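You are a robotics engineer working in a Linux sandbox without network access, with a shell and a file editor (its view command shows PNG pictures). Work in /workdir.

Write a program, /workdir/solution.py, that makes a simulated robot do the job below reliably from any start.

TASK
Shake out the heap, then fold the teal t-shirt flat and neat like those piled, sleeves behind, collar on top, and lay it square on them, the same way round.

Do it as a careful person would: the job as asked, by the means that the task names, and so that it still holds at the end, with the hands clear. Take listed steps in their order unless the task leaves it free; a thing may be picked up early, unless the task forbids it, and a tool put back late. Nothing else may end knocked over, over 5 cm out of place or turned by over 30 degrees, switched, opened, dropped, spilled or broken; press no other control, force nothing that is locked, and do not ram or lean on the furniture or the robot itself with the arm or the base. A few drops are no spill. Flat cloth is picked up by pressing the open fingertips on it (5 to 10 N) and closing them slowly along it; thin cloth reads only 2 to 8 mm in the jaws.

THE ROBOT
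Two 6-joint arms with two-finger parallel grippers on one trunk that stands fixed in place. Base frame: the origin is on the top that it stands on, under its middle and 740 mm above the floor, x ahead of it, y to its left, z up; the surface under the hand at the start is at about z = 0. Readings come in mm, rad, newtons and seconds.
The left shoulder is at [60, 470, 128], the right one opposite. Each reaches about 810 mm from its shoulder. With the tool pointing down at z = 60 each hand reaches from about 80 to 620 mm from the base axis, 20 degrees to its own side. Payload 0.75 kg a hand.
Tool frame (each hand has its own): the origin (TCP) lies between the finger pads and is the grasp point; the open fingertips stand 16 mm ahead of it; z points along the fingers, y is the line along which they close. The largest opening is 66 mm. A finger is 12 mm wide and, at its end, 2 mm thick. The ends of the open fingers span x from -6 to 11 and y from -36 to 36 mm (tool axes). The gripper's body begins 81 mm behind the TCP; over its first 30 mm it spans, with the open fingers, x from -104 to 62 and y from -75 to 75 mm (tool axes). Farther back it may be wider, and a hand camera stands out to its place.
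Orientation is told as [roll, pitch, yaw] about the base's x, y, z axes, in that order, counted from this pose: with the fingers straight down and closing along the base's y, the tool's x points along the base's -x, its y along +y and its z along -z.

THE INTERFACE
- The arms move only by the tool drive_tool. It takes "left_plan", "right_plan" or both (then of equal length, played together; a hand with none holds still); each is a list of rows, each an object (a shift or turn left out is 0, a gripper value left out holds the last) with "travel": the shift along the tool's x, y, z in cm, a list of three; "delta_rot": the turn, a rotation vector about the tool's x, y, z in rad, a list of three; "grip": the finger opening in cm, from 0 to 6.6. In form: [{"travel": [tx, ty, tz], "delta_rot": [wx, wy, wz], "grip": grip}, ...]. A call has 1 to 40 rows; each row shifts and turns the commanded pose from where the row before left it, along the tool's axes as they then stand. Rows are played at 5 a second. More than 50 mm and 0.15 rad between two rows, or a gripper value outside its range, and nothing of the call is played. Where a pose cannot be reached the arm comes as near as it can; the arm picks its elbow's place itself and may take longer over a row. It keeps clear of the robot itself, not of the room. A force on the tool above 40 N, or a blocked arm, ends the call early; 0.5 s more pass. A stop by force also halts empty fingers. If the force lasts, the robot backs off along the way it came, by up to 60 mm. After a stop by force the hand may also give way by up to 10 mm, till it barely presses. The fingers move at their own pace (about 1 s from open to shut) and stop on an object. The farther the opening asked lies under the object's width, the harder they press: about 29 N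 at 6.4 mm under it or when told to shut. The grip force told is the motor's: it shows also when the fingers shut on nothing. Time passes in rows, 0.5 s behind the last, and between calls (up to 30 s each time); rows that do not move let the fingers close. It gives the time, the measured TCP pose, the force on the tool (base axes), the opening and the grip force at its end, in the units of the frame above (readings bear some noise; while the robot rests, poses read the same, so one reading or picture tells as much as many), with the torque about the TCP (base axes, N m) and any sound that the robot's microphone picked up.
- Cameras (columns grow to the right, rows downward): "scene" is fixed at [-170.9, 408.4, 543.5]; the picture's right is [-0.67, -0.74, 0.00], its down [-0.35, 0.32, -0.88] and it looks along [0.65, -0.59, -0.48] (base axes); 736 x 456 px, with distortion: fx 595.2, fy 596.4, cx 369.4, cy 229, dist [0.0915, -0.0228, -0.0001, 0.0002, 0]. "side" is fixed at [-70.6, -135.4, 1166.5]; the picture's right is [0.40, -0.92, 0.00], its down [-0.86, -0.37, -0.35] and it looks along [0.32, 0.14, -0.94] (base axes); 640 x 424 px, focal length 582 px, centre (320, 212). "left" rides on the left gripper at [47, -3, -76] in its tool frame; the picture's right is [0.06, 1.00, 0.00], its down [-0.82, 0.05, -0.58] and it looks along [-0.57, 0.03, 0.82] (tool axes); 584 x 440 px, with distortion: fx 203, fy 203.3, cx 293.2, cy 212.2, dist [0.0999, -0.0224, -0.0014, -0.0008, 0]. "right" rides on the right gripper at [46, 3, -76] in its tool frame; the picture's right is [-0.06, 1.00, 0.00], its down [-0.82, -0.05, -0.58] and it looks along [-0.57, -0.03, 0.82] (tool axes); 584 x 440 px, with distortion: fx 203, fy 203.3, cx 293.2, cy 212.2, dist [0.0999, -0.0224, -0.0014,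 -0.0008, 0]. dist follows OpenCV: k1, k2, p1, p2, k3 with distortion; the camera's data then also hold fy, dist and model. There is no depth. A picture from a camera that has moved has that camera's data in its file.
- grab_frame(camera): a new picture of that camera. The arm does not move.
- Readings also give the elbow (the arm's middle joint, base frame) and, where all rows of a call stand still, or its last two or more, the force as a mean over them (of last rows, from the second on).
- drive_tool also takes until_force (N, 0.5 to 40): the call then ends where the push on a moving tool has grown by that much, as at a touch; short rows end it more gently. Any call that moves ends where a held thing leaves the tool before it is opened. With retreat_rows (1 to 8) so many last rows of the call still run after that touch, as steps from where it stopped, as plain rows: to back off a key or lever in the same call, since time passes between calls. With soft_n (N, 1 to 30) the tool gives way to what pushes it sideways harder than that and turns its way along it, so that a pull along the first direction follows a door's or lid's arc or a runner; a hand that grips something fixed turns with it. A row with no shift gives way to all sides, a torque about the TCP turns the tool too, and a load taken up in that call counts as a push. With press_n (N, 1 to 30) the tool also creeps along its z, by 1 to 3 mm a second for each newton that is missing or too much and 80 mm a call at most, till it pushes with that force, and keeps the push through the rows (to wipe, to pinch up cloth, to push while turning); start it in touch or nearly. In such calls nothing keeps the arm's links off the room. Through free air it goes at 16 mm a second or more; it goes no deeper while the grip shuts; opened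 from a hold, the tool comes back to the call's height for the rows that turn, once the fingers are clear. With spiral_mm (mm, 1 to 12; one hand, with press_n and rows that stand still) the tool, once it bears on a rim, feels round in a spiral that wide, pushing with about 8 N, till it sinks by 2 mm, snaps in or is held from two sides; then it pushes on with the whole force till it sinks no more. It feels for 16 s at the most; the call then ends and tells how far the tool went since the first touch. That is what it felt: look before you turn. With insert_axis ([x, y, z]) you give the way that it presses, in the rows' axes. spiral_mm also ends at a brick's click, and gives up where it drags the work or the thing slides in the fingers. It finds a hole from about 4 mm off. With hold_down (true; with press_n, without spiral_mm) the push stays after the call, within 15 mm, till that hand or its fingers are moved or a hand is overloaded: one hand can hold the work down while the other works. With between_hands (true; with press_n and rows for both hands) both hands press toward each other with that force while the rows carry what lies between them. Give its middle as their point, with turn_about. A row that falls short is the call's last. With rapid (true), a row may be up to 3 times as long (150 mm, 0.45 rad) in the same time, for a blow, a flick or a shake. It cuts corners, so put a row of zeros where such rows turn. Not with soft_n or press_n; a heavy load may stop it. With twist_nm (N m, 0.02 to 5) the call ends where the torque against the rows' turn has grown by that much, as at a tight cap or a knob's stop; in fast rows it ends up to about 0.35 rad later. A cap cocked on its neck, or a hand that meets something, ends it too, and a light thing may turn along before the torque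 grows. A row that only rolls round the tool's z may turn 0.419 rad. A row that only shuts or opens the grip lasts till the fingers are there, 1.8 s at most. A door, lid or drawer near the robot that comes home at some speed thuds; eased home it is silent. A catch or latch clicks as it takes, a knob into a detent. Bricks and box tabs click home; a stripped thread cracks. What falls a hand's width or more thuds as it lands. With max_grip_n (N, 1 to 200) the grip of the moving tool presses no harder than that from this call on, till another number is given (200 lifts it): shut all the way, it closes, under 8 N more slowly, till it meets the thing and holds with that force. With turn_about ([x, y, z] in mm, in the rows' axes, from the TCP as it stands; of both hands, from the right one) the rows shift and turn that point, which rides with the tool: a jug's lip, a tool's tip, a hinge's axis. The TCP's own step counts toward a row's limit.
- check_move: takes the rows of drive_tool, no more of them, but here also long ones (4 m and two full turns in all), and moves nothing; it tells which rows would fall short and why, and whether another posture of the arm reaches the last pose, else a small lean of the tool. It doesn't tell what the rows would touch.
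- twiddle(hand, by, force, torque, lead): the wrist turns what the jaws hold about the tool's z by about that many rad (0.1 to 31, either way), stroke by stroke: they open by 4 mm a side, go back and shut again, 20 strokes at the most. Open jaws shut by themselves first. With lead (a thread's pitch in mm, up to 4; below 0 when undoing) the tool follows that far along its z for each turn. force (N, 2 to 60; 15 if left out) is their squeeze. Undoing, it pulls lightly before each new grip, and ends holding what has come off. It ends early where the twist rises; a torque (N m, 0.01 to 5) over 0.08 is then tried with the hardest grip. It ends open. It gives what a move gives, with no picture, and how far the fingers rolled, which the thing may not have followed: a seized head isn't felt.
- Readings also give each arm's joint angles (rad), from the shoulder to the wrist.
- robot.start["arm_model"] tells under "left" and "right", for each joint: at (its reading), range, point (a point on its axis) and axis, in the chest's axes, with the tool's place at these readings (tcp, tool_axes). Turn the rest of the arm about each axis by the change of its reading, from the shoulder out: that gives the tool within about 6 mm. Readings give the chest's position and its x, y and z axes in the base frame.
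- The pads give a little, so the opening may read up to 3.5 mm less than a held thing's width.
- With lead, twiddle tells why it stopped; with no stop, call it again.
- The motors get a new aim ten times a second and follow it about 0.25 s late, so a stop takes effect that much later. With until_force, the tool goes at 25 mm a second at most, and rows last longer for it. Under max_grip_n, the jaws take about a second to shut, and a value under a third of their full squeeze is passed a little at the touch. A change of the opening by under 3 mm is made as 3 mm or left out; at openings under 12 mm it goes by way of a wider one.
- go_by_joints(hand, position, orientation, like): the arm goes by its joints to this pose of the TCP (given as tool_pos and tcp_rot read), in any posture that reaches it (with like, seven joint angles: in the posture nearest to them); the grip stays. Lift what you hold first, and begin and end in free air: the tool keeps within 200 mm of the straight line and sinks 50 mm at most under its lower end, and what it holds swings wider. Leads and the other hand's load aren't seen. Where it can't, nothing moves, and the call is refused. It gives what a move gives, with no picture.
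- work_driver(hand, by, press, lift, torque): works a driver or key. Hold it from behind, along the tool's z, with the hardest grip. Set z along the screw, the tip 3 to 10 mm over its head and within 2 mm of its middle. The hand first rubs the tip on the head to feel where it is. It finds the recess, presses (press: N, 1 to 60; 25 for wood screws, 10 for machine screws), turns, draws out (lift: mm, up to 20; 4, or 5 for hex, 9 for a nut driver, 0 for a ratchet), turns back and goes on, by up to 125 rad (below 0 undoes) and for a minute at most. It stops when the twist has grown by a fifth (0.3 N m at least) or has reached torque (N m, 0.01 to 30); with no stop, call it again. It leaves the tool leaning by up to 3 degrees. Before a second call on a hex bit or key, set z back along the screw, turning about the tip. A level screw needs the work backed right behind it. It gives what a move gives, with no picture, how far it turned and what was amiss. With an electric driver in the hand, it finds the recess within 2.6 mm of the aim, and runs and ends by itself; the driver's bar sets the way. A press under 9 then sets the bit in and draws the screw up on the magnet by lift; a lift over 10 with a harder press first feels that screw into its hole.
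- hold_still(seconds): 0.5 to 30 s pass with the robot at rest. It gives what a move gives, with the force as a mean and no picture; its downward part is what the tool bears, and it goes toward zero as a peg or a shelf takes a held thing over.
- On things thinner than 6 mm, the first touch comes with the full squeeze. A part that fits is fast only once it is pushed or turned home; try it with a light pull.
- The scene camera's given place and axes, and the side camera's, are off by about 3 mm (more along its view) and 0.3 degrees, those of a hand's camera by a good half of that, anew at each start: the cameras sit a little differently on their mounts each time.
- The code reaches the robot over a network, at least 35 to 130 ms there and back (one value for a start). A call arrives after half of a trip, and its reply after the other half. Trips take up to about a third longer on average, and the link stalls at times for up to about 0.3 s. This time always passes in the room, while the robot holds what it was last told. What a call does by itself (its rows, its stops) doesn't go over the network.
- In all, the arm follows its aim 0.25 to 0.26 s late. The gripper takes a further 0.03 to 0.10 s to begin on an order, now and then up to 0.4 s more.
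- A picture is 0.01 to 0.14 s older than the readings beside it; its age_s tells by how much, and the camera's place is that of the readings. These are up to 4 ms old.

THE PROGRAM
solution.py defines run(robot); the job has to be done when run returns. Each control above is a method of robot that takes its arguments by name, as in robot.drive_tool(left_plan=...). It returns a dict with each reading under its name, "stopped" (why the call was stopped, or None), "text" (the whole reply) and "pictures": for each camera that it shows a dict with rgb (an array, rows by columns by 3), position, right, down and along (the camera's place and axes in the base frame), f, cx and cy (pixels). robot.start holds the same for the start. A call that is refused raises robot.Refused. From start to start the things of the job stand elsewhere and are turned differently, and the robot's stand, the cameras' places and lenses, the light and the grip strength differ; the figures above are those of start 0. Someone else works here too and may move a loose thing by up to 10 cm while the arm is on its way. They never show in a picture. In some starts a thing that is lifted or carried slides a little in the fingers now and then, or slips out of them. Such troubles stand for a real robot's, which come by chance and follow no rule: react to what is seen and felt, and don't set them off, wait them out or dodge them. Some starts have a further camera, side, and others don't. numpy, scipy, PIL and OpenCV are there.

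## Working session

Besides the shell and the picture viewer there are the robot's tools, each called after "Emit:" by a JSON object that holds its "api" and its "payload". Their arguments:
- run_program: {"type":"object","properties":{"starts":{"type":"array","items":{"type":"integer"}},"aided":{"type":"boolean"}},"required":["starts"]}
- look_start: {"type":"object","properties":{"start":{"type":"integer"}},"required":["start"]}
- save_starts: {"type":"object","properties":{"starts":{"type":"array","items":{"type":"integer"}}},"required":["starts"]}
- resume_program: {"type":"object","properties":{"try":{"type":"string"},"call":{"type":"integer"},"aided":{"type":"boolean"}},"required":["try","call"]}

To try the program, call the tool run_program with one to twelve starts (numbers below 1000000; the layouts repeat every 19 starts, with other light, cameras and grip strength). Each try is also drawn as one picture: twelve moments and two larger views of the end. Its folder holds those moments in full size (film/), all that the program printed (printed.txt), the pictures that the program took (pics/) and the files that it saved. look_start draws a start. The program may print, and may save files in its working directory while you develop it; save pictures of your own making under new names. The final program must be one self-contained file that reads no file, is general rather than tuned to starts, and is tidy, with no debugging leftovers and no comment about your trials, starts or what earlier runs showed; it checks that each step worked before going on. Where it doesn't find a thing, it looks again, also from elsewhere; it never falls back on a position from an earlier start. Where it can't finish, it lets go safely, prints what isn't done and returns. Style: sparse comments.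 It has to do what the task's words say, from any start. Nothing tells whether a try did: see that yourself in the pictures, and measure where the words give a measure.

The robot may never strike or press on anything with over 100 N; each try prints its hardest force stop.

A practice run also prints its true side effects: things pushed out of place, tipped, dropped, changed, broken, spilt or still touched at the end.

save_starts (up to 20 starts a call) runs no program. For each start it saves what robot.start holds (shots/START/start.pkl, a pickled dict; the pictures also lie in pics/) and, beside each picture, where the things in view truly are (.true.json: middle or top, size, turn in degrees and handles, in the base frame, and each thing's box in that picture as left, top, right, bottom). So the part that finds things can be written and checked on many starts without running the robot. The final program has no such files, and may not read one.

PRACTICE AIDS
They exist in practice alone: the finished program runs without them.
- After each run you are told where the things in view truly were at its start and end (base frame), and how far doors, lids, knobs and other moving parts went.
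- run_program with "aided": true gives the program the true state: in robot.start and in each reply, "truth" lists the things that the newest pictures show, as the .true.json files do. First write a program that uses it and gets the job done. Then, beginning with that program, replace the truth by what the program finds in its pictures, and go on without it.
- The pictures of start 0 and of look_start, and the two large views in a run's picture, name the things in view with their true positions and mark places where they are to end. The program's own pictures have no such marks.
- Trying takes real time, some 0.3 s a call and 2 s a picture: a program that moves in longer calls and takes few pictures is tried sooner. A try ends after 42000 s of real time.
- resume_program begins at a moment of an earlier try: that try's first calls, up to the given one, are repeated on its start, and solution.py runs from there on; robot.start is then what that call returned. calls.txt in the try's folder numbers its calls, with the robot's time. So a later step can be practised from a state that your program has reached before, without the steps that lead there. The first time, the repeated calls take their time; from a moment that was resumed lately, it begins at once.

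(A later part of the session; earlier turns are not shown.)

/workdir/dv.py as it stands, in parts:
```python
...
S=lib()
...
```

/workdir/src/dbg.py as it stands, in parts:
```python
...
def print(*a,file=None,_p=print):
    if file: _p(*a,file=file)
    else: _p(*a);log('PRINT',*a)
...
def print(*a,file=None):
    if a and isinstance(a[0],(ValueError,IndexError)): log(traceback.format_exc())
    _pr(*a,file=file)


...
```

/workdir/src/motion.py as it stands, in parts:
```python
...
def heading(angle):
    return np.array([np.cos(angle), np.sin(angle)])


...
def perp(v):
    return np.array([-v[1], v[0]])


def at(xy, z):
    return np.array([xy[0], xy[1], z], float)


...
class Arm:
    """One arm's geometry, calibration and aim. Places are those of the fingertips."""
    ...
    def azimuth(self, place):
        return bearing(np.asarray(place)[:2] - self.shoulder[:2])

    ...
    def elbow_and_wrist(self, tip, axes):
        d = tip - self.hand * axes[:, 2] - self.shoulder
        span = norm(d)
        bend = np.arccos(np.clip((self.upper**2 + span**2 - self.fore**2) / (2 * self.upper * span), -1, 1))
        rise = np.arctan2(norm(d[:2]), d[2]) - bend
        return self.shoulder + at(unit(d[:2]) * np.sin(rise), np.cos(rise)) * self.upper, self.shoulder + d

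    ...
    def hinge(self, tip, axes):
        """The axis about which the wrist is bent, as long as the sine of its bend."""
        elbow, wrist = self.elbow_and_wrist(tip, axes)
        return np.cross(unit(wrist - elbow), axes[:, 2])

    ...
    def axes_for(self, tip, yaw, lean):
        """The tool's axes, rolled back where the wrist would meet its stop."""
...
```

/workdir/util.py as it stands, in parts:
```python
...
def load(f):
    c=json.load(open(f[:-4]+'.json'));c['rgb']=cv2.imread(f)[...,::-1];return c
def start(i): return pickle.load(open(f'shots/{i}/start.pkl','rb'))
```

View /workdir/v/a.png

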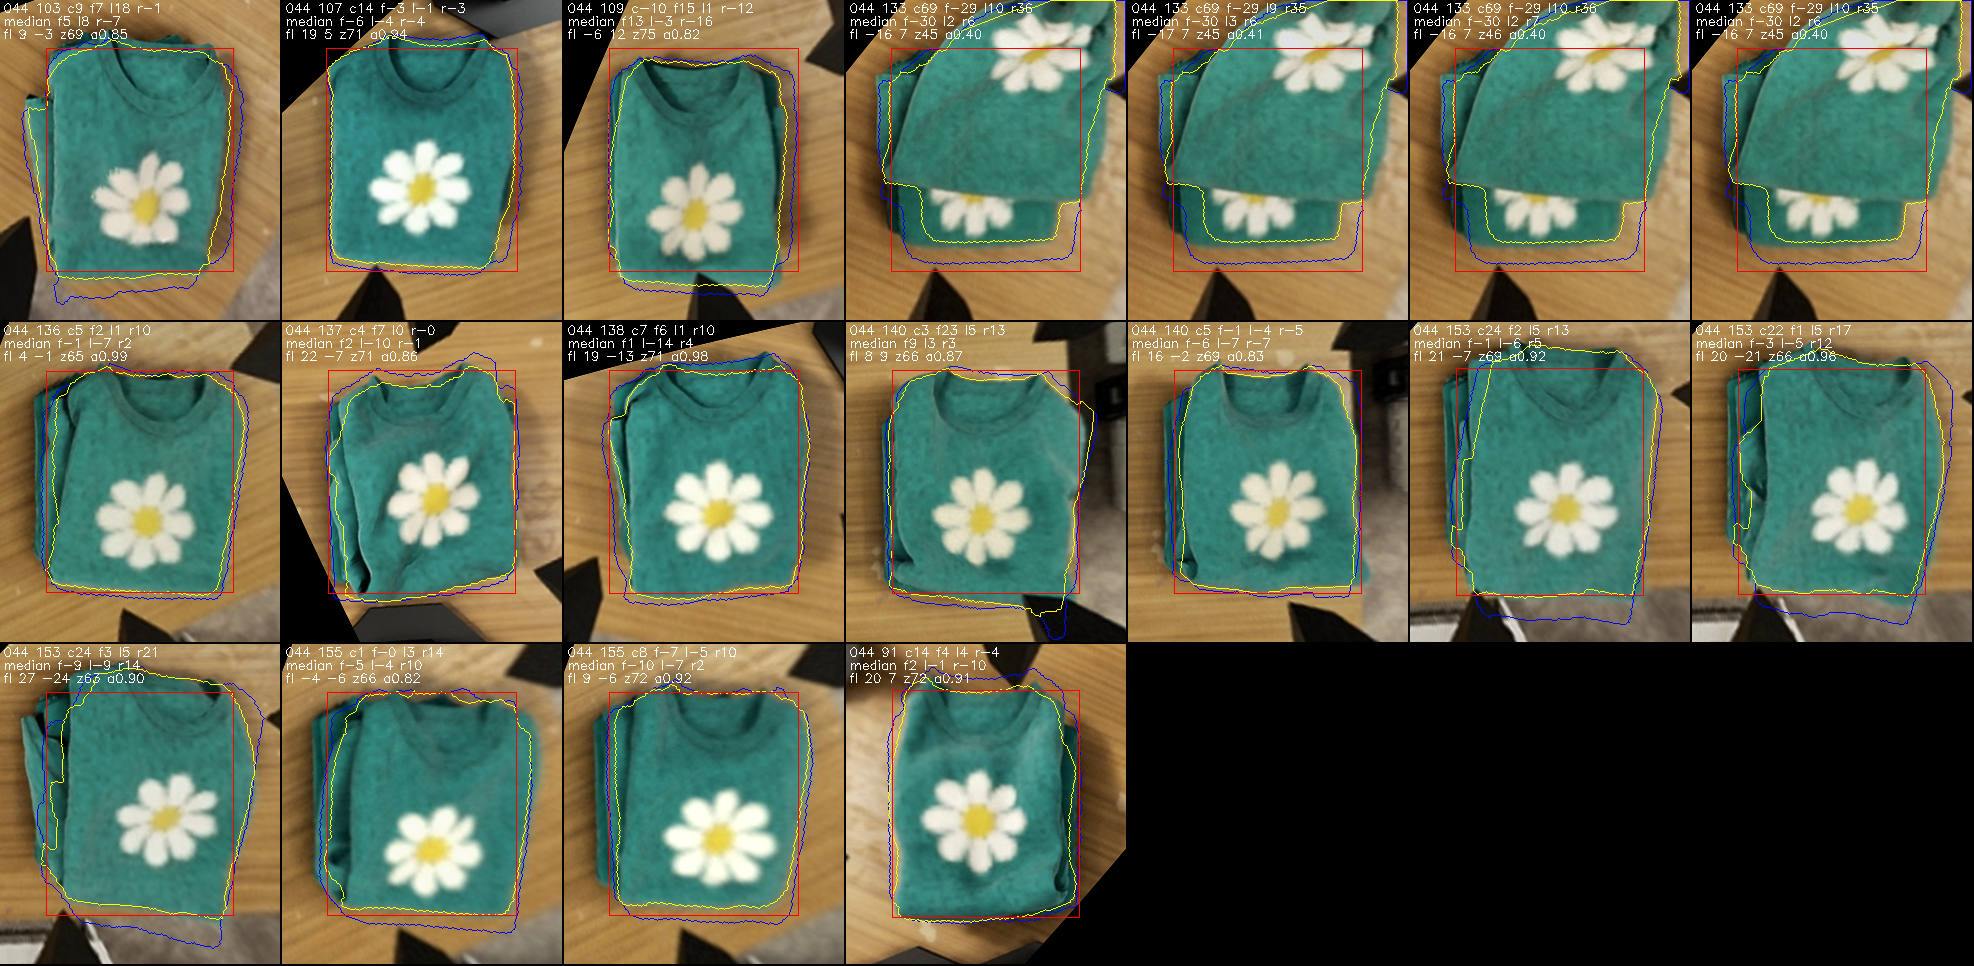

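```bash
cd /workdir; grep -n -B12 -A16 -m1 "TEXT.*out of reach" runs/044_start138/log.txt | cut -c1-330; echo ======; grep -n -B14 -A22 -m1 "TEXT.*out of reach" runs/044_start162/log.txt | cut -c1-330
```

```text
235-< plan_grasps [{right:{yaw:1.54, lean:[0.  0.7], grip:45}}, 12.65]
236-< plan_grasps [{right:{yaw:1.84, lean:[-0.1  0.5], grip:40}}, 1.71]
237-< plan_grasps [{right:{yaw:2.09, lean:[-0.2  0.4], grip:40}}, 3.25]
238-< plan_grasps [{right:{yaw:2.34, lean:[-0.3  0.4], grip:40}}, 4.78]
239-< plan_grasps [{right:{yaw:2.74, lean:[-0.5  0.2], grip:36}}, 7.23]
240-< plan_grasps [{right:{yaw:2.74, lean:[-0.5  0.2], grip:32}}, 7.40]
241-< plan_grasps [{right:{yaw:2.74, lean:[-0.5  0.2], grip:32}}, 7.56]
242-> pinch call 144 [{left:G([75.9 45.3],-2,sp 0.0), right:G([ 64.  -72.9],-2,sp 0.0)}]
243-< plan_grasps [{left:{yaw:-1.60, lean:[-0.  -0.5], grip:45}, right:{yaw:1.54, lean:[0.  0.7], grip:45}}, 13.06]
244-  reg 77(16,5.9) 77(4,1.1)
245-  go 145 t209 real 2509  | l [ 76.  45. 135.] e [-1.  3. -3.] F [ 0. -1.  5.] o 45.5 | r [ 64. -73. 135.] e [-4. -2. -3.] F [ 1. -1.  5.] o 45.1
246-  reg - -
247:  TEXT 148 3 rows right hand out of reach, approached as far as the arm can: row 3 (row 3: the arm can't take that pose from this posture; short by 28.0 mm and 0.0 rad)
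248-  go 148 t211 real 2513  | l [77. 46. 40.] e [-1.  2. -1.] F [ 0. -2.  5.] o 45.5 | r [ 62. -76.  68.] e [-0.  0. -2.] F [-0.  1.  5.] o 45.1
249-  SETBACK pinch out of reach, approached as far as the arm can: row 3 (row 3: the arm can't take that pose from this posture
250-PRINT out of reach, approached as far as the arm can: row 3 (row 3: the arm can't take that pose from this posture
251-> recover call 148 []
252-  go 149 t212 real 2514  | l [77. 46. 40.] e [-0.  3. -4.] F [-1.  0.  4.] o 45.5 | r [ 62. -76.  68.] e [-0. -1. -3.] F [0. 2. 4.] o 45.1
253-  go 150 t213 real 2515  | l [ 77.  46. 140.] e [ -1.   4. -15.] F [ 0. -1. -8.] o 45.5
254-  go 151 t215 real 2517  | r [ 62. -76. 140.] e [  0.  -5. -15.] F [ 0.  1. -7.] o 45.1
255-> observe call 151 [[277.5 -25.5], 5.00]
256-  go 152 t217 real 2519  | l [197. 158. 360.] e [-1. -1. -8.] F [-3.  7. -9.] o 65.6 | r [ 190. -205.  360.] e [ 2.  1. -6.] F [-3. -5. -9.] o 66.0
257-  BYJOINTS right
258-    217.7 None [ 1.2  0.7 -6.2]
259-< observe Sight(68988,white 0)
260-  dump 18 look calls 155
261-> fold_half call 155 [Frame([ 57.5 -21.6],-1.0), 214.17]
262-> strip_frame call 155 [Frame([ 57.5 -21.6],-1.0)]
263-< strip_frame Frame([ 69.9 -13.1],-1.7)
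======
227-< plan_grasps [{left:{yaw:-2.88, lean:[-0.5 -0.1], grip:32}}, 8.71]
228-< plan_grasps [{left:{yaw:-2.88, lean:[-0.5 -0.1], grip:32}}, 8.85]
229-< plan_grasps [{right:{yaw:1.46, lean:[0.1 0.7], grip:45}}, 12.48]
230-< plan_grasps [{right:{yaw:1.76, lean:[-0.1  0.5], grip:40}}, 1.61]
231-< plan_grasps [{right:{yaw:2.01, lean:[-0.2  0.5], grip:40}}, 3.14]
232-< plan_grasps [{right:{yaw:2.26, lean:[-0.3  0.4], grip:40}}, 4.67]
233-< plan_grasps [{right:{yaw:2.66, lean:[-0.4  0.2], grip:36}}, 7.11]
234-< plan_grasps [{right:{yaw:2.66, lean:[-0.4  0.2], grip:32}}, 7.25]
235-< plan_grasps [{right:{yaw:2.66, lean:[-0.4  0.2], grip:32}}, 7.40]
236-> pinch call 138 [{left:G([95.7 51.3],-6,sp 0.0), right:G([ 91.7 -46.7],-6,sp 0.0)}]
237-< plan_grasps [{left:{yaw:-1.68, lean:[-0.1 -0.5], grip:45}, right:{yaw:1.46, lean:[0.1 0.7], grip:45}}, 13.66]
238-  reg 182(5,2.0) 114(4,1.3)
239-  go 139 t223 real 2627  | l [ 96.  51. 135.] e [ 1. -4. -3.] F [ 1. -2.  5.] o 45.0 | r [ 92. -47. 135.] e [ 1. -4. -2.] F [1. 1. 6.] o 44.9
240-  reg - -
241:  TEXT 142 3 rows right hand out of reach, approached as far as the arm can: row 3 (row 3: the arm can't take that pose from this posture; short by 17.0 mm and 0.0 rad)
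242-  go 142 t226 real 2630  | l [95. 51. 40.] e [-0. -2. -2.] F [ 1. -2.  6.] o 45.0 | r [ 93. -50.  57.] e [ 0.  0. -1.] F [-1. -0.  0.] o 44.9
243-  go 143 t227 real 2658  | l [96. 51.  2.] e [ 0. -8. 10.] F [ 1.  1. 18.] o 44.7 | r [ 92. -47.   3.] e [-0.  4.  8.] F [ 1. -1. 13.] o 45.0
244-  go 144 t230 real 2747  | l [96. 51.  2.] e [ 9. -8. 10.] F [ 3.  2. 15.] o 3.4 | r [ 92. -47.   3.] e [2. 5. 9.] F [ 1.  0. 12.] o 2.6
245-  TEXT 145 11 rows right hand out of reach, approached as far as the arm can: row 1 (row 1: the arm can't take that pose from this posture; short by 7.0 mm and 0.017 rad)
246-  TEXT 146 10 rows right hand out of reach, approached as far as the arm can: row 1 (row 1: the arm can't take that pose from this posture; short by 21.0 mm and 0.035 rad)
247-  TEXT 147 9 rows right hand out of reach, approached as far as the arm can: row 1 (row 1: the arm can't take that pose from this posture; short by 25.0 mm and 0.017 rad)
248-  TEXT 148 8 rows right hand out of reach, approached as far as the arm can: row 1 (row 1: the arm can't take that pose from this posture; short by 26.0 mm and 0.017 rad)
249-  go 148 t234 real 2862  | l [148.  48.  73.] e [ -3.   6. -16.] F [-1. -3. -7.] o 3.2 | r [101. -51.  18.] e [-3.  0. -4.] F [-1.  4. -3.] o 2.5
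250-  go 148 t234 real 2862  | l [148.  48.  73.] e [ -3.   6. -16.] F [-1. -3. -7.] o 3.2 | r [101. -51.  18.] e [-3.  0. -4.] F [-1.  4. -3.] o 2.5
251-  go 148 t234 real 2862  | l [148.  48.  73.] e [ -3.   6. -16.] F [-1. -3. -7.] o 3.2 | r [101. -51.  18.] e [-3.  0. -4.] F [-1.  4. -3.] o 2.5
252-  go 148 t234 real 2862  | l [148.  48.  73.] e [ -3.   6. -16.] F [-1. -3. -7.] o 3.2 | r [101. -51.  18.] e [-3.  0. -4.] F [-1.  4. -3.] o 2.5
253-  SETBACK fold_half out of reach, approached as far as the arm can: row 1 (row 1: the arm can't take that pose from this posture
254-PRINT out of reach, approached as far as the arm can: row 1 (row 1: the arm can't take that pose from this posture
255-> recover call 148 []
256-  go 149 t235 real 2901  | l [148.  48.  73.] e [ -1.   6. -15.] F [-0. -1. -7.] o 40.3 | r [101. -51.  18.] e [-4. -0. -4.] F [-1. -0. -1.] o 39.4
257-  go 150 t236 real 2923  | l [148.  48. 140.] e [ -1.   4. -17.] F [ 0. -1. -6.] o 40.3
258-  TEXT 151 4 rows right hand out of reach, approached as far as the arm can: row 2 (row 2: the arm can't take that pose from this posture; short by 38.0 mm and 0.0 rad)
259-  go 151 t238 real 2943  | r [ 98. -51.  20.] e [-1.  0. -6.] F [-2.  3. -2.] o 39.5
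260-  go 152 t240 real 2987  | r [ 147. -101.  140.] e [ -2.  -2. -10.] F [-0.  1. -8.] o 39.5
261-> observe call 152 [[303.7 -25.3], 5.00]
262-  TEXT 153 7 rows right hand out of reach, approached as far as the arm can: row 4 (row 4: joint 6 at its end (1 is at the shoulder); short by 20.0 mm and 0.052 rad)
263-  TEXT 154 3 rows right hand out of reach, approached as far as the arm can: row 1 (row 1: joint 6 at its end (1 is at the shoulder); short by 21.0 mm and 0.052 rad)
```

```bash
cd /workdir; python - <<'E'
from fake import *
np.set_printoptions(precision=2,suppress=True,linewidth=200)
s0=pickle.load(open('shots/0/start.pkl','rb'))
for n in('left','right'):
    m=s0['arm_model'][n]
    for a,r,p,x in zip(m['at'],m['range'],m['point'],m['axis']): print(n,round(a,2),r,np.array(p).round(),np.array(x))
a=S.Arm('right',s0);print(a.upper,a.fore,a.hand)
for place in ((64,-73),(92,-47),(60,-66),(100,-80)):
  for z in (3,40,135):
    out=[]
    for l in (0.25,0.4,0.5,0.6,0.75):
        tip=np.array([*place,z],float);ax=a.axes_for(tip,1.5,np.array([0,l]));w=a.elbow_and_wrist(tip,ax)[1]
        out.append(a.hinge(tip,ax)@S.at(S.perp(S.heading(a.azimuth(w))),0))
    print(place,z,np.array(out))
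E
grep -h -o "TEXT.*out of reach.*" runs/04[34]*/log.txt | sed -e 's/TEXT [0-9]* [0-9]* rows//' -e 's/row [0-9]*//g' -e 's/short by.*//' | sort | uniq -c
```

```text
left 0.88 [-3.05433, 3.05433] [ 60. 470. -48.] [ 0.  0. -1.]
left 0.14 [-1.81514, 1.22173] [ 60. 470.   0.] [0.77 0.64 0.  ]
left 0.0 [0.0, 0.0] [ 60. 470.   0.] [0. 0. 0.]
left 1.18 [0.03491, 3.10669] [125. 392. 288.] [0.77 0.64 0.  ]
left 0.0 [-3.05433, 3.05433] [249. 243. 337.] [-0.62  0.74 -0.24]
left 1.83 [-1.8326, 2.19911] [311. 168. 362.] [ 0.77  0.64 -0.  ]
left 0.87 [-3.05433, 3.05433] [310. 170. 257.] [ 0.01 -0.01  1.  ]
right 0.92 [-3.05433, 3.05433] [  60. -470.  -48.] [0. 0. 1.]
right 0.37 [-1.81514, 1.22173] [  60. -470.    0.] [-0.8  0.6  0. ]
right 0.0 [0.0, 0.0] [  60. -470.    0.] [0. 0. 0.]
right 1.04 [0.03491, 3.10669] [ 159. -339.  258.] [-0.8  0.6  0. ]
right 0.0 [-3.05433, 3.05433] [ 279. -182.  291.] [0.6  0.79 0.16]
right 1.75 [-1.8326, 2.19911] [ 338. -104.  307.] [-0.8  0.6  0. ]
right 0.92 [-3.05433, 3.05433] [ 337. -105.  203.] [-0.01 -0.01 -1.  ]
305.84103714184596 300.04329687563427 215.72668825172062
(64, -73) 3 [ 0.56  0.37  0.22  0.05 -0.21]
(64, -73) 40 [ 0.66  0.48  0.35  0.2  -0.06]
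(64, -73) 135 [0.86 0.74 0.64 0.53 0.33]
(92, -47) 3 [ 0.6   0.4   0.25  0.09 -0.17]
(92, -47) 40 [ 0.68  0.51  0.37  0.22 -0.03]
(92, -47) 135 [0.87 0.75 0.65 0.53 0.33]
(60, -66) 3 [ 0.57  0.37  0.22  0.06 -0.2 ]
(60, -66) 40 [ 0.67  0.49  0.35  0.2  -0.05]
(60, -66) 135 [0.86 0.74 0.64 0.53 0.33]
(100, -80) 3 [ 0.56  0.36  0.21  0.05 -0.21]
(100, -80) 40 [ 0.66  0.48  0.35  0.2  -0.05]
(100, -80) 135 [0.86 0.74 0.64 0.53 0.33]
      1  left hand out of reach, approached as far as the arm can:  (: joint 2 at its end (1 is at the shoulder); 
      1  left hand out of reach, approached as far as the arm can:  (: joint 6 at its end (1 is at the shoulder); 
     19  left hand out of reach, approached as far as the arm can:  (: the arm can't take that pose from this posture; 
      2  left hand out of reach, approached as far as the arm can:  (: the arm is stretched; 
      9  left hand out of reach, approached as far as the arm can:  (: the arm would meet the robot's body; 
      1  right hand out of reach, approached as far as the arm can:  (: joint 2 at its end (1 is at the shoulder); 
     16  right hand out of reach, approached as far as the arm can:  (: joint 4, 6 at its end (1 is at the shoulder); 
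      2  right hand out of reach, approached as far as the arm can:  (: joint 6 at its end (1 is at the shoulder); 
     27  right hand out of reach, approached as far as the arm can:  (: the arm can't take that pose from this posture; 
      2  right hand out of reach, approached as far as the arm can:  (: the arm is stretched; 
     15  right hand out of reach, approached as far as the arm can:  (: the arm would meet the robot's body; 
```

```bash
cd /workdir; ls; wc -l src/*.py; cat src/mk.sh 2>/dev/null || cat mk.sh
```

```text
adv.py
ap.py
br.py
ce.py
ch.py
cls.py
co.py
crop.py
cu.py
cx.py
dv.py
ed.py
fake.py
fake2.py
fake3.py
fake4.py
fake5.py
fi.py
fin.py
fl.py
fr.py
fv.py
ga.py
hd.py
hm.py
hs.py
lay.py
lay2.py
lay3.py
lay4.py
lk.py
ln.py
ls_.py
mast.py
mast2.py
mk.sh
mont.py
old
ort.py
p1.py
p2.py
p3.py
p4.py
pics
piles.pkl
pk.py
pk2.py
pl.py
pv.py
queue.txt
raw.py
reg.py
reg2.py
reg3.py
rg.py
rh.py
rs.py
runs
se.py
seq.py
sft.py
sh.py
shots
sl.py
solution.py
src
st.py
stack.py
start0
stn.py
t1.py
t2.py
t3.py
t4.py
tables.pkl
tm.py
util.py
v
vr.py
wp.py
xv.py
   118 src/dbg.py
    11 src/e10.py
    13 src/e11.py
    15 src/e12.py
    19 src/e13.py
    17 src/e14.py
    20 src/e2.py
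    15 src/e20.py
    68 src/e21.py
    22 src/e22.py
    31 src/e23.py
    21 src/e24.py
    36 src/e25.py
    16 src/e3.py
    18 src/e4.py
    39 src/e5.py
     6 src/e6.py
    10 src/e7.py
    11 src/e8.py
    11 src/e9.py
   952 src/job.py
   416 src/motion.py
   205 src/shapes.py
   329 src/vision.py
  2419 total
cd /workdir; cat src/motion.py src/vision.py src/shapes.py src/job.py src/dbg.py ${1:+src/$1.py} > solution.py; python -c "import solution"
```

```bash
cd /workdir/src; cat motion.py
```

```text
import re

import cv2
import numpy as np
from scipy import ndimage
from scipy.optimize import least_squares, minimize
from scipy.spatial.transform import Rotation as Rot

FINGERS_DOWN = np.diag([-1.0, 1.0, -1.0])
TIP = 16.0
OPEN = 66.0
UPRIGHT = np.zeros(2)
# Balls that cover a hand: x, y, z from the fingertips in tool axes, and radius.
HAND_BALLS = np.array([[0, 0, -10, 10], [0, 0, -55, 27], [0, 0, -118, 38], [0, 47, -96, 25], [0, -47, -96, 25],
                       [-80, 0, -127, 28], [44, 0, -106, 22], [0, 0, -170, 35], [0, 0, -216, 34]], float)
MAST_BALLS = np.array([[0, 0, 15, 54], [0, 0, 70, 35]] + [[15 - 0.27 * z, 0, z, 24] for z in range(110, 700, 30)])
BASE_BALLS = np.array([[0, 0, 25, 125], [0, 0, 63, 99], [-137, 0, 39, 85]])


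class Setback(Exception):
    """A step did not work."""


class NoWay(Setback):
    """A move was not begun, as the arms cannot make it safely."""


class Spoilt(Setback):
    """The folds are not neat, and the shirt has to be spread anew."""


class Unseen(Spoilt):
    """The shirt does not show on the table."""


def attempt(step):
    try:
        step()
    except Setback as setback:
        print(setback)


def norm(v):
    return float(np.linalg.norm(v))


def unit(v):
    return np.asarray(v, float) / max(norm(v), 1e-9)


def heading(angle):
    return np.array([np.cos(angle), np.sin(angle)])


def bearing(v):
    return float(np.arctan2(v[1], v[0]))


def wrap(angle):
    return (angle + np.pi) % (2 * np.pi) - np.pi


def perp(v):
    return np.array([-v[1], v[0]])


def at(xy, z):
    return np.array([xy[0], xy[1], z], float)


def turn(vector):
    return cv2.Rodrigues(np.asarray(vector, float))[0]


def turn_between(a, b):
    return Rot.from_matrix(a.T @ b).as_rotvec()


def tool_axes(yaw, lean):
    """Fingers down, turned by yaw, then swung toward the level vector lean by its length."""
    return turn([lean[1], -lean[0], 0.0]) @ turn([0.0, 0.0, yaw]) @ FINGERS_DOWN


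def gap(a, b):
    return float((np.linalg.norm(a[:, None, :3] - b[:, :3], axis=-1) - a[:, None, 3] - b[:, 3]).min())


class Arm:
    """One arm's geometry, calibration and aim. Places are those of the fingertips."""

    def __init__(self, name, start):
        self.name = name
        model = start["arm_model"][name]
        points = np.array(model["point"])
        self.shoulder = points[1] + start["chest position"]
        self.side = np.sign(self.shoulder[1])
        self.upper = norm(points[3] - points[1])
        self.fore = norm(points[5] - points[3])
        self.hand = norm(model["tcp"] - points[5]) + TIP
        self.fixed = np.r_[MAST_BALLS, BASE_BALLS + [*self.shoulder[:2], 0, 0]]
        self.home = at(self.shoulder + [230, -60 * self.side, 0], 300)
        self.errors = np.zeros(9)
        self.mount = np.zeros(6)
        self.note(start)
        self.usual_angles = self.angles
        self.stop()
        self.grip = self.opening if self.opening > 15 else 0.0

    def note(self, reply):
        axes = Rot.from_euler("xyz", reply[self.name + "_tcp_rot"]).as_matrix() @ FINGERS_DOWN
        self.reading = (reply[self.name + "_tool_pos"] + TIP * axes[:, 2], axes)
        self.angles = list(reply[self.name + "_joint angles"])
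        self.opening = reply[self.name + "_opening"]
        self.force = np.array(reply[self.name + "_wrist_force"])

    def adopt(self, tip, axes):
        """Take this as the commanded pose, and aim at where it brings the hand."""
        self.command = tip, axes
        rotation, shift = self.correction(self.joints(tip, axes), self.errors)
        self.tip, axes = rotation @ tip + shift, rotation @ axes
        self.lean = unit(axes[:2, 2]) * np.arccos(np.clip(-axes[2, 2], -1, 1))
        rest = tool_axes(0.0, self.lean).T @ axes
        middle = self.azimuth(self.tip)
        self.yaw = middle + wrap(np.arctan2(rest[0, 1], rest[0, 0]) - middle)

    def stop(self):
        """Aim at where the hand stands, which is only about where the robot now holds it."""
        self.adopt(*self.reading)
        self.adrift = True

    def fall_short(self, tip, axes, text):
        """A row that falls short ends its call, and leaves the command as near to it as the arm can come."""
        missed = re.search(self.name + r" hand out of reach.*?short by ([\d.]+) mm and ([\d.]+) rad", text)
        if missed:
            tip = tip + float(missed[1]) * unit(self.reading[0] - tip)
            axes = axes @ turn(float(missed[2]) * unit(turn_between(axes, self.reading[1])))
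            self.adrift = True
        self.adopt(tip, axes)

    def holds(self):
        return self.grip == 0 and 0.7 < self.opening < 30

    def azimuth(self, place):
        return bearing(np.asarray(place)[:2] - self.shoulder[:2])

    def distance(self, place):
        return norm(np.asarray(place)[:2] - self.shoulder[:2])

    def elbow_and_wrist(self, tip, axes):
        d = tip - self.hand * axes[:, 2] - self.shoulder
        span = norm(d)
        bend = np.arccos(np.clip((self.upper**2 + span**2 - self.fore**2) / (2 * self.upper * span), -1, 1))
        rise = np.arctan2(norm(d[:2]), d[2]) - bend
        return self.shoulder + at(unit(d[:2]) * np.sin(rise), np.cos(rise)) * self.upper, self.shoulder + d

    def balls(self, tip, axes):
        elbow, wrist = self.elbow_and_wrist(tip, axes)
        forearm = np.c_[np.linspace(wrist, elbow, 7)[1:], np.full(6, 30.0)]
        return np.r_[np.c_[tip + HAND_BALLS[:, :3] @ axes.T, HAND_BALLS[:, 3]], forearm]

    def hinge(self, tip, axes):
        """The axis about which the wrist is bent, as long as the sine of its bend."""
        elbow, wrist = self.elbow_and_wrist(tip, axes)
        return np.cross(unit(wrist - elbow), axes[:, 2])

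    def joints(self, tip, axes):
        elbow, wrist = self.elbow_and_wrist(tip, axes)
        across, hinge = at(perp(heading(self.azimuth(wrist))), 0.0), self.hinge(tip, axes)
        # A wrist that is nearly straight keeps its hinge level.
        tilted = hinge - (hinge @ across) * across
        hinge = unit(tilted + max(hinge @ across, 0.25 - norm(tilted), 0) * across)
        return [(np.array([0.0, 0.0, 1.0]), self.shoulder), (across, self.shoulder), (across, elbow),
                (unit(wrist - elbow), wrist), (hinge, wrist), (axes[:, 2], wrist)]

    def correction(self, joints, errors):
        """The rigid motion from where the hand is read to where it truly is."""
        rotation, shift = np.eye(3), errors[6:9].copy()
        for (axis, point), error in zip(joints, errors):
            step = turn(axis * error)
            shift += rotation @ (point - step @ point)
            rotation = rotation @ step
        return rotation, shift

    def true_tip(self):
        rotation, shift = self.correction(self.joints(*self.reading), self.errors)
        return rotation @ self.reading[0] + shift

    def strain(self, tip, axes):
        """Above zero where the pose is out of comfortable reach."""
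        elbow, wrist = self.elbow_and_wrist(tip, axes)
        span = norm(wrist - self.shoulder)
        bend = np.arccos(np.clip(unit(wrist - elbow) @ axes[:, 2], -1, 1))
        return max((span - (self.upper + self.fore - 18)) / 100, bend - 2.05)

    def reach(self, height):
        """How far from the shoulder the fingertips get at that height, with the hand stretched out."""
        return np.sqrt((self.upper + self.fore + self.hand - 30)**2 - (height - self.shoulder[2])**2)

    def axes_for(self, tip, yaw, lean):
        """The tool's axes, rolled back where the wrist would meet its stop."""
        axes = self.leaning_axes(tip, yaw, lean)
        offset = yaw - self.azimuth(tip)
        if abs(offset) < 1.8:
            return axes
        hinge = self.hinge(tip, axes)
        roll = offset + wrap(np.arctan2(-hinge @ axes[:, 0], hinge @ axes[:, 1]) - offset)
        return axes @ turn([0, 0, (roll - np.clip(roll, -2.88, 2.88)) * np.clip(4 * norm(hinge) - 1, 0, 1)])

    def leaning_axes(self, tip, yaw, lean):
        """The tool's axes, leaning further from the shoulder where tip is otherwise out of reach."""
        if self.strain(tip, tool_axes(yaw, lean)) <= 0:
            return tool_axes(yaw, lean)
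        out = heading(self.azimuth(tip))
        straight = out * np.arctan2(self.distance(tip), self.shoulder[2] - tip[2])

        def leaning(share):
            return tool_axes(yaw, lean + share * (straight - lean))

        high = next((share for share in np.arange(1, 17) / 16 if self.strain(tip, leaning(share)) <= 0), 1.0)
        low = high - 1 / 16
        for _ in range(6):
            mid = (low + high) / 2
            low, high = (mid, high) if self.strain(tip, leaning(mid)) > 0 else (low, mid)
        return leaning(high)

    def pose(self):
        return self.tip, self.axes_for(self.tip, self.yaw, self.lean)

    def command_for(self, tip, axes):
        rotation, shift = self.correction(self.joints(tip, axes), self.errors)
        return rotation.T @ (tip - shift), rotation.T @ axes

    def mast_gap(self, tip, axes, opening):
        """How far the fingertips stay from the zone round the mast's foot that the robot keeps them out of."""
        tip, axes = self.command_for(tip, axes)
        return min(norm((tip + axes @ (x, y * opening / 2, 0))[:2]) for x in (-6, 6) for y in (-1, 1)) - 68

    def route(self, tip, **end):
        """Steps to tip that swerve round the mast and the arm's own base."""
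        count = max(1, int(norm(tip - self.tip) / 90))
        steps = []
        for t in np.arange(1, count + 1) / count:
            place = self.tip + t * (tip - self.tip)
            for centre in (np.zeros(2), self.shoulder[:2]):
                first, last = (min(200.0, norm(p[:2] - centre)) for p in (self.tip, tip))
                radius = min(200.0, first + 300 * t, last + 300 * (1 - t))
                place[:2] = centre + unit(place[:2] - centre) * max(radius, norm(place[:2] - centre))
            steps.append({"tip": place, **{k: getattr(self, k) + t * (v - getattr(self, k)) for k, v in end.items()}})
        return steps

    def leg(self, step, count):
        """Rows from the present aim to that of step, the poses and the commands on the way, and the state after them."""
        tip, yaw = np.asarray(step.get("tip", self.tip), float), step.get("yaw", self.yaw)
        lean, grip = np.asarray(step.get("lean", self.lean), float), step.get("grip", self.grip)
        first_tip, first_axes = self.command_for(*self.pose())
        lag, twist = self.command[0] - first_tip, turn_between(first_axes, self.command[1])
        rows, poses, commands = [], [], [self.command]
        for t in np.arange(1, count + 1) / count:
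            place = self.tip + t * (tip - self.tip)
            poses.append((place, self.axes_for(place, self.yaw + t * (yaw - self.yaw), self.lean + t * (lean - self.lean))))
            place, axes = self.command_for(*poses[-1])
            commands.append((place + (1 - t) * lag, axes @ turn((1 - t) * twist)))
            (last_place, last_axes), (place, axes) = commands[-2:]
            travel = place - last_place - TIP * (axes[:, 2] - last_axes[:, 2])
            rows.append({"travel": (last_axes.T @ travel / 10).tolist(),
                         "delta_rot": turn_between(last_axes, axes).tolist(),
                         "grip": float(np.clip(grip, 0, OPEN)) / 10})
        return rows, poses, commands[1:], (tip, yaw, lean, grip, commands[-1])

    def state(self):
        return self.tip, self.yaw, self.lean, self.grip, self.command

    def restore(self, state):
        self.tip, self.yaw, self.lean, self.grip, self.command = state


class Mover:
    def __init__(self, robot):
        self.robot = robot
        self.arms = (Arm("left", robot.start), Arm("right", robot.start))
        self.reply = robot.start

    def call(self, control, **arguments):
        try:
            self.reply = control(**arguments)
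        except self.robot.Refused as refusal:
            for arm in self.arms:
                arm.stop()
            raise Setback(refusal) from None
        for arm in self.arms:
            arm.note(self.reply)

    def clearance(self, poses):
        """The least gap between the arms at these poses, and from them to the rest of the robot."""
        balls = [arm.balls(*pose) for arm, pose in poses.items()]
        gaps = [gap(b, arm.fixed) for b, arm in zip(balls, poses)]
        return min(gaps + [gap(*balls)] if len(balls) == 2 else gaps)

    def rows_for(self, paths, speed, rapid):
        most_travel, most_turn = (148.0, 0.44) if rapid else (49.5, 0.148)
        plans, aims = {arm: [] for arm in paths}, []
        standing = {arm: arm.pose() for arm in self.arms}
        least = min(0.0, self.clearance(standing) - 3)
        for k in range(max(map(len, paths.values()))):
            steps = {arm: path[k] if k < len(path) else {} for arm, path in paths.items()}
            count = 1
            for arm, step in steps.items():
                way = norm(step.get("tip", arm.tip) - arm.tip)
                count = max(count, step.get("rows", 1), int(np.ceil(5 * way / step.get("speed", speed))))
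            while True:
                legs = {arm: arm.leg(step, count) for arm, step in steps.items()}
                excess = max(max(norm(row["delta_rot"]) / most_turn, 10 * norm(row["travel"]) / most_travel)
                             for leg in legs.values() for row in leg[0])
                if excess <= 1:
                    break
                if count > 120:
                    raise NoWay("no smooth way for the arm")
                count = max(count + 1, int(count * min(excess, 3)))
            for i in range(count):
                if self.clearance({**standing, **{arm: leg[1][i] for arm, leg in legs.items()}}) < least:
                    raise NoWay("an arm would touch the robot")
            for arm, (rows, _, _, state) in legs.items():
                plans[arm] += rows
                arm.restore(state)
            aim = {arm: dict(zip(("tip", "yaw", "lean", "grip"), arm.state())) for arm in paths}
            aims += [(k, aim, {arm: leg[2][i] for arm, leg in legs.items()}) for i in range(count)]
        return plans, aims

    def allows(self, paths):
        """Whether the arms would keep clear on these paths, were they at their first steps."""
        before = [arm.state() for arm in self.arms]
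        for arm, path in paths.items():
            arm.tip, arm.yaw, arm.lean = (path[0][key] for key in ("tip", "yaw", "lean"))
            arm.command = arm.command_for(*arm.pose())
        try:
            return bool(self.rows_for(paths, 240.0, False))
        except NoWay:
            return False
        finally:
            for arm, state in zip(self.arms, before):
                arm.restore(state)

    def go(self, paths, speed=240.0, **options):
        """Play paths together. A path is a list of steps: dicts of tip, yaw, lean, grip, rows and speed."""
        before = [arm.state() for arm in self.arms]
        try:
            plans, aims = self.rows_for(paths, speed, options.get("rapid"))
        except NoWay:
            for arm, state in zip(self.arms, before):
                arm.restore(state)
            raise
        size = int(np.ceil(len(aims) / np.ceil(len(aims) / 40)))
        for first in range(0, len(aims), size):
            self.call(self.robot.drive_tool, **options,
                      **{arm.name + "_plan": rows[first:first + size] for arm, rows in plans.items()})
            short = re.search("out of reach.*", self.reply["text"])
            why = self.reply["stopped"] or short and short[0]
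            if not why:
                continue
            row = re.search(r"row (\d+)", why)
            k, aim, commands = aims[min(first + (int(row[1]) - 1 if row else 0), len(aims) - 1)]
            for arm in paths:
                if self.reply["stopped"]:
                    arm.stop()
                else:
                    arm.fall_short(*commands[arm], self.reply["text"])
                arm.grip = aim[arm]["grip"]
            rest = {arm: [aim[arm]] + path[k + 1:] for arm, path in paths.items()}
            # Cloth that only settles in the jaws stops a move too.
            if "left the tool" in why and all(arm.holds() for arm in paths if arm.grip == 0):
                return self.go(rest, speed, **options)
            if not self.reply["stopped"]:
                if any(len(path) > 1 for path in rest.values()):
                    return self.go({arm: [{**path[0], **(path[1:] or [{}])[0]}] + path[2:] for arm, path in rest.items()},
                                   speed, **options)
                if all(norm(arm.tip - aim[arm]["tip"]) < 25 for arm in paths):
                    return
            raise Setback(why.split(";")[0])

    def travel(self, goals):
        """Take empty hands to their goals: straight, or else turning them beside their own shoulders first."""
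        def paths(goals):
            return {arm: arm.route(**goal) + [{}] for arm, goal in goals.items()}

        try:
            self.go(paths(goals))
        except Setback:
            for arm in goals:
                try:
                    self.go(paths({arm: dict(tip=arm.home)}))
                except Setback:
                    arm.adopt(arm.home, FINGERS_DOWN)
                    self.anchor(arm, arm.usual_angles)
            self.go({arm: [dict(goal, tip=arm.home)] for arm, goal in goals.items()})
            for arm, goal in goals.items():
                self.go(paths({arm: goal}))
        for arm in goals:
            if arm.adrift:
                attempt(lambda: self.anchor(arm, arm.angles))

    def anchor(self, arm, posture):
        """Take a raised hand to its commanded pose by the joints; after this that pose is known exactly."""
        tip, axes = arm.command
        self.call(self.robot.go_by_joints, hand=arm.name, position=(tip - TIP * axes[:, 2]).tolist(),
                  orientation=Rot.from_matrix(axes @ FINGERS_DOWN).as_euler("xyz").tolist(), like=posture)
        if self.reply["stopped"]:
            arm.stop()
            raise Setback(self.reply["stopped"])
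        arm.adrift = False

    def settle(self, arms, sag=(-25, 14)):
        """In free air, take what the hands are off their aims as a fault of the commands."""
        for arm in arms:
            error = arm.true_tip() - arm.tip
            error[2] -= np.clip(error[2], *sag)
            arm.command = arm.command[0] + error, arm.command[1]
```

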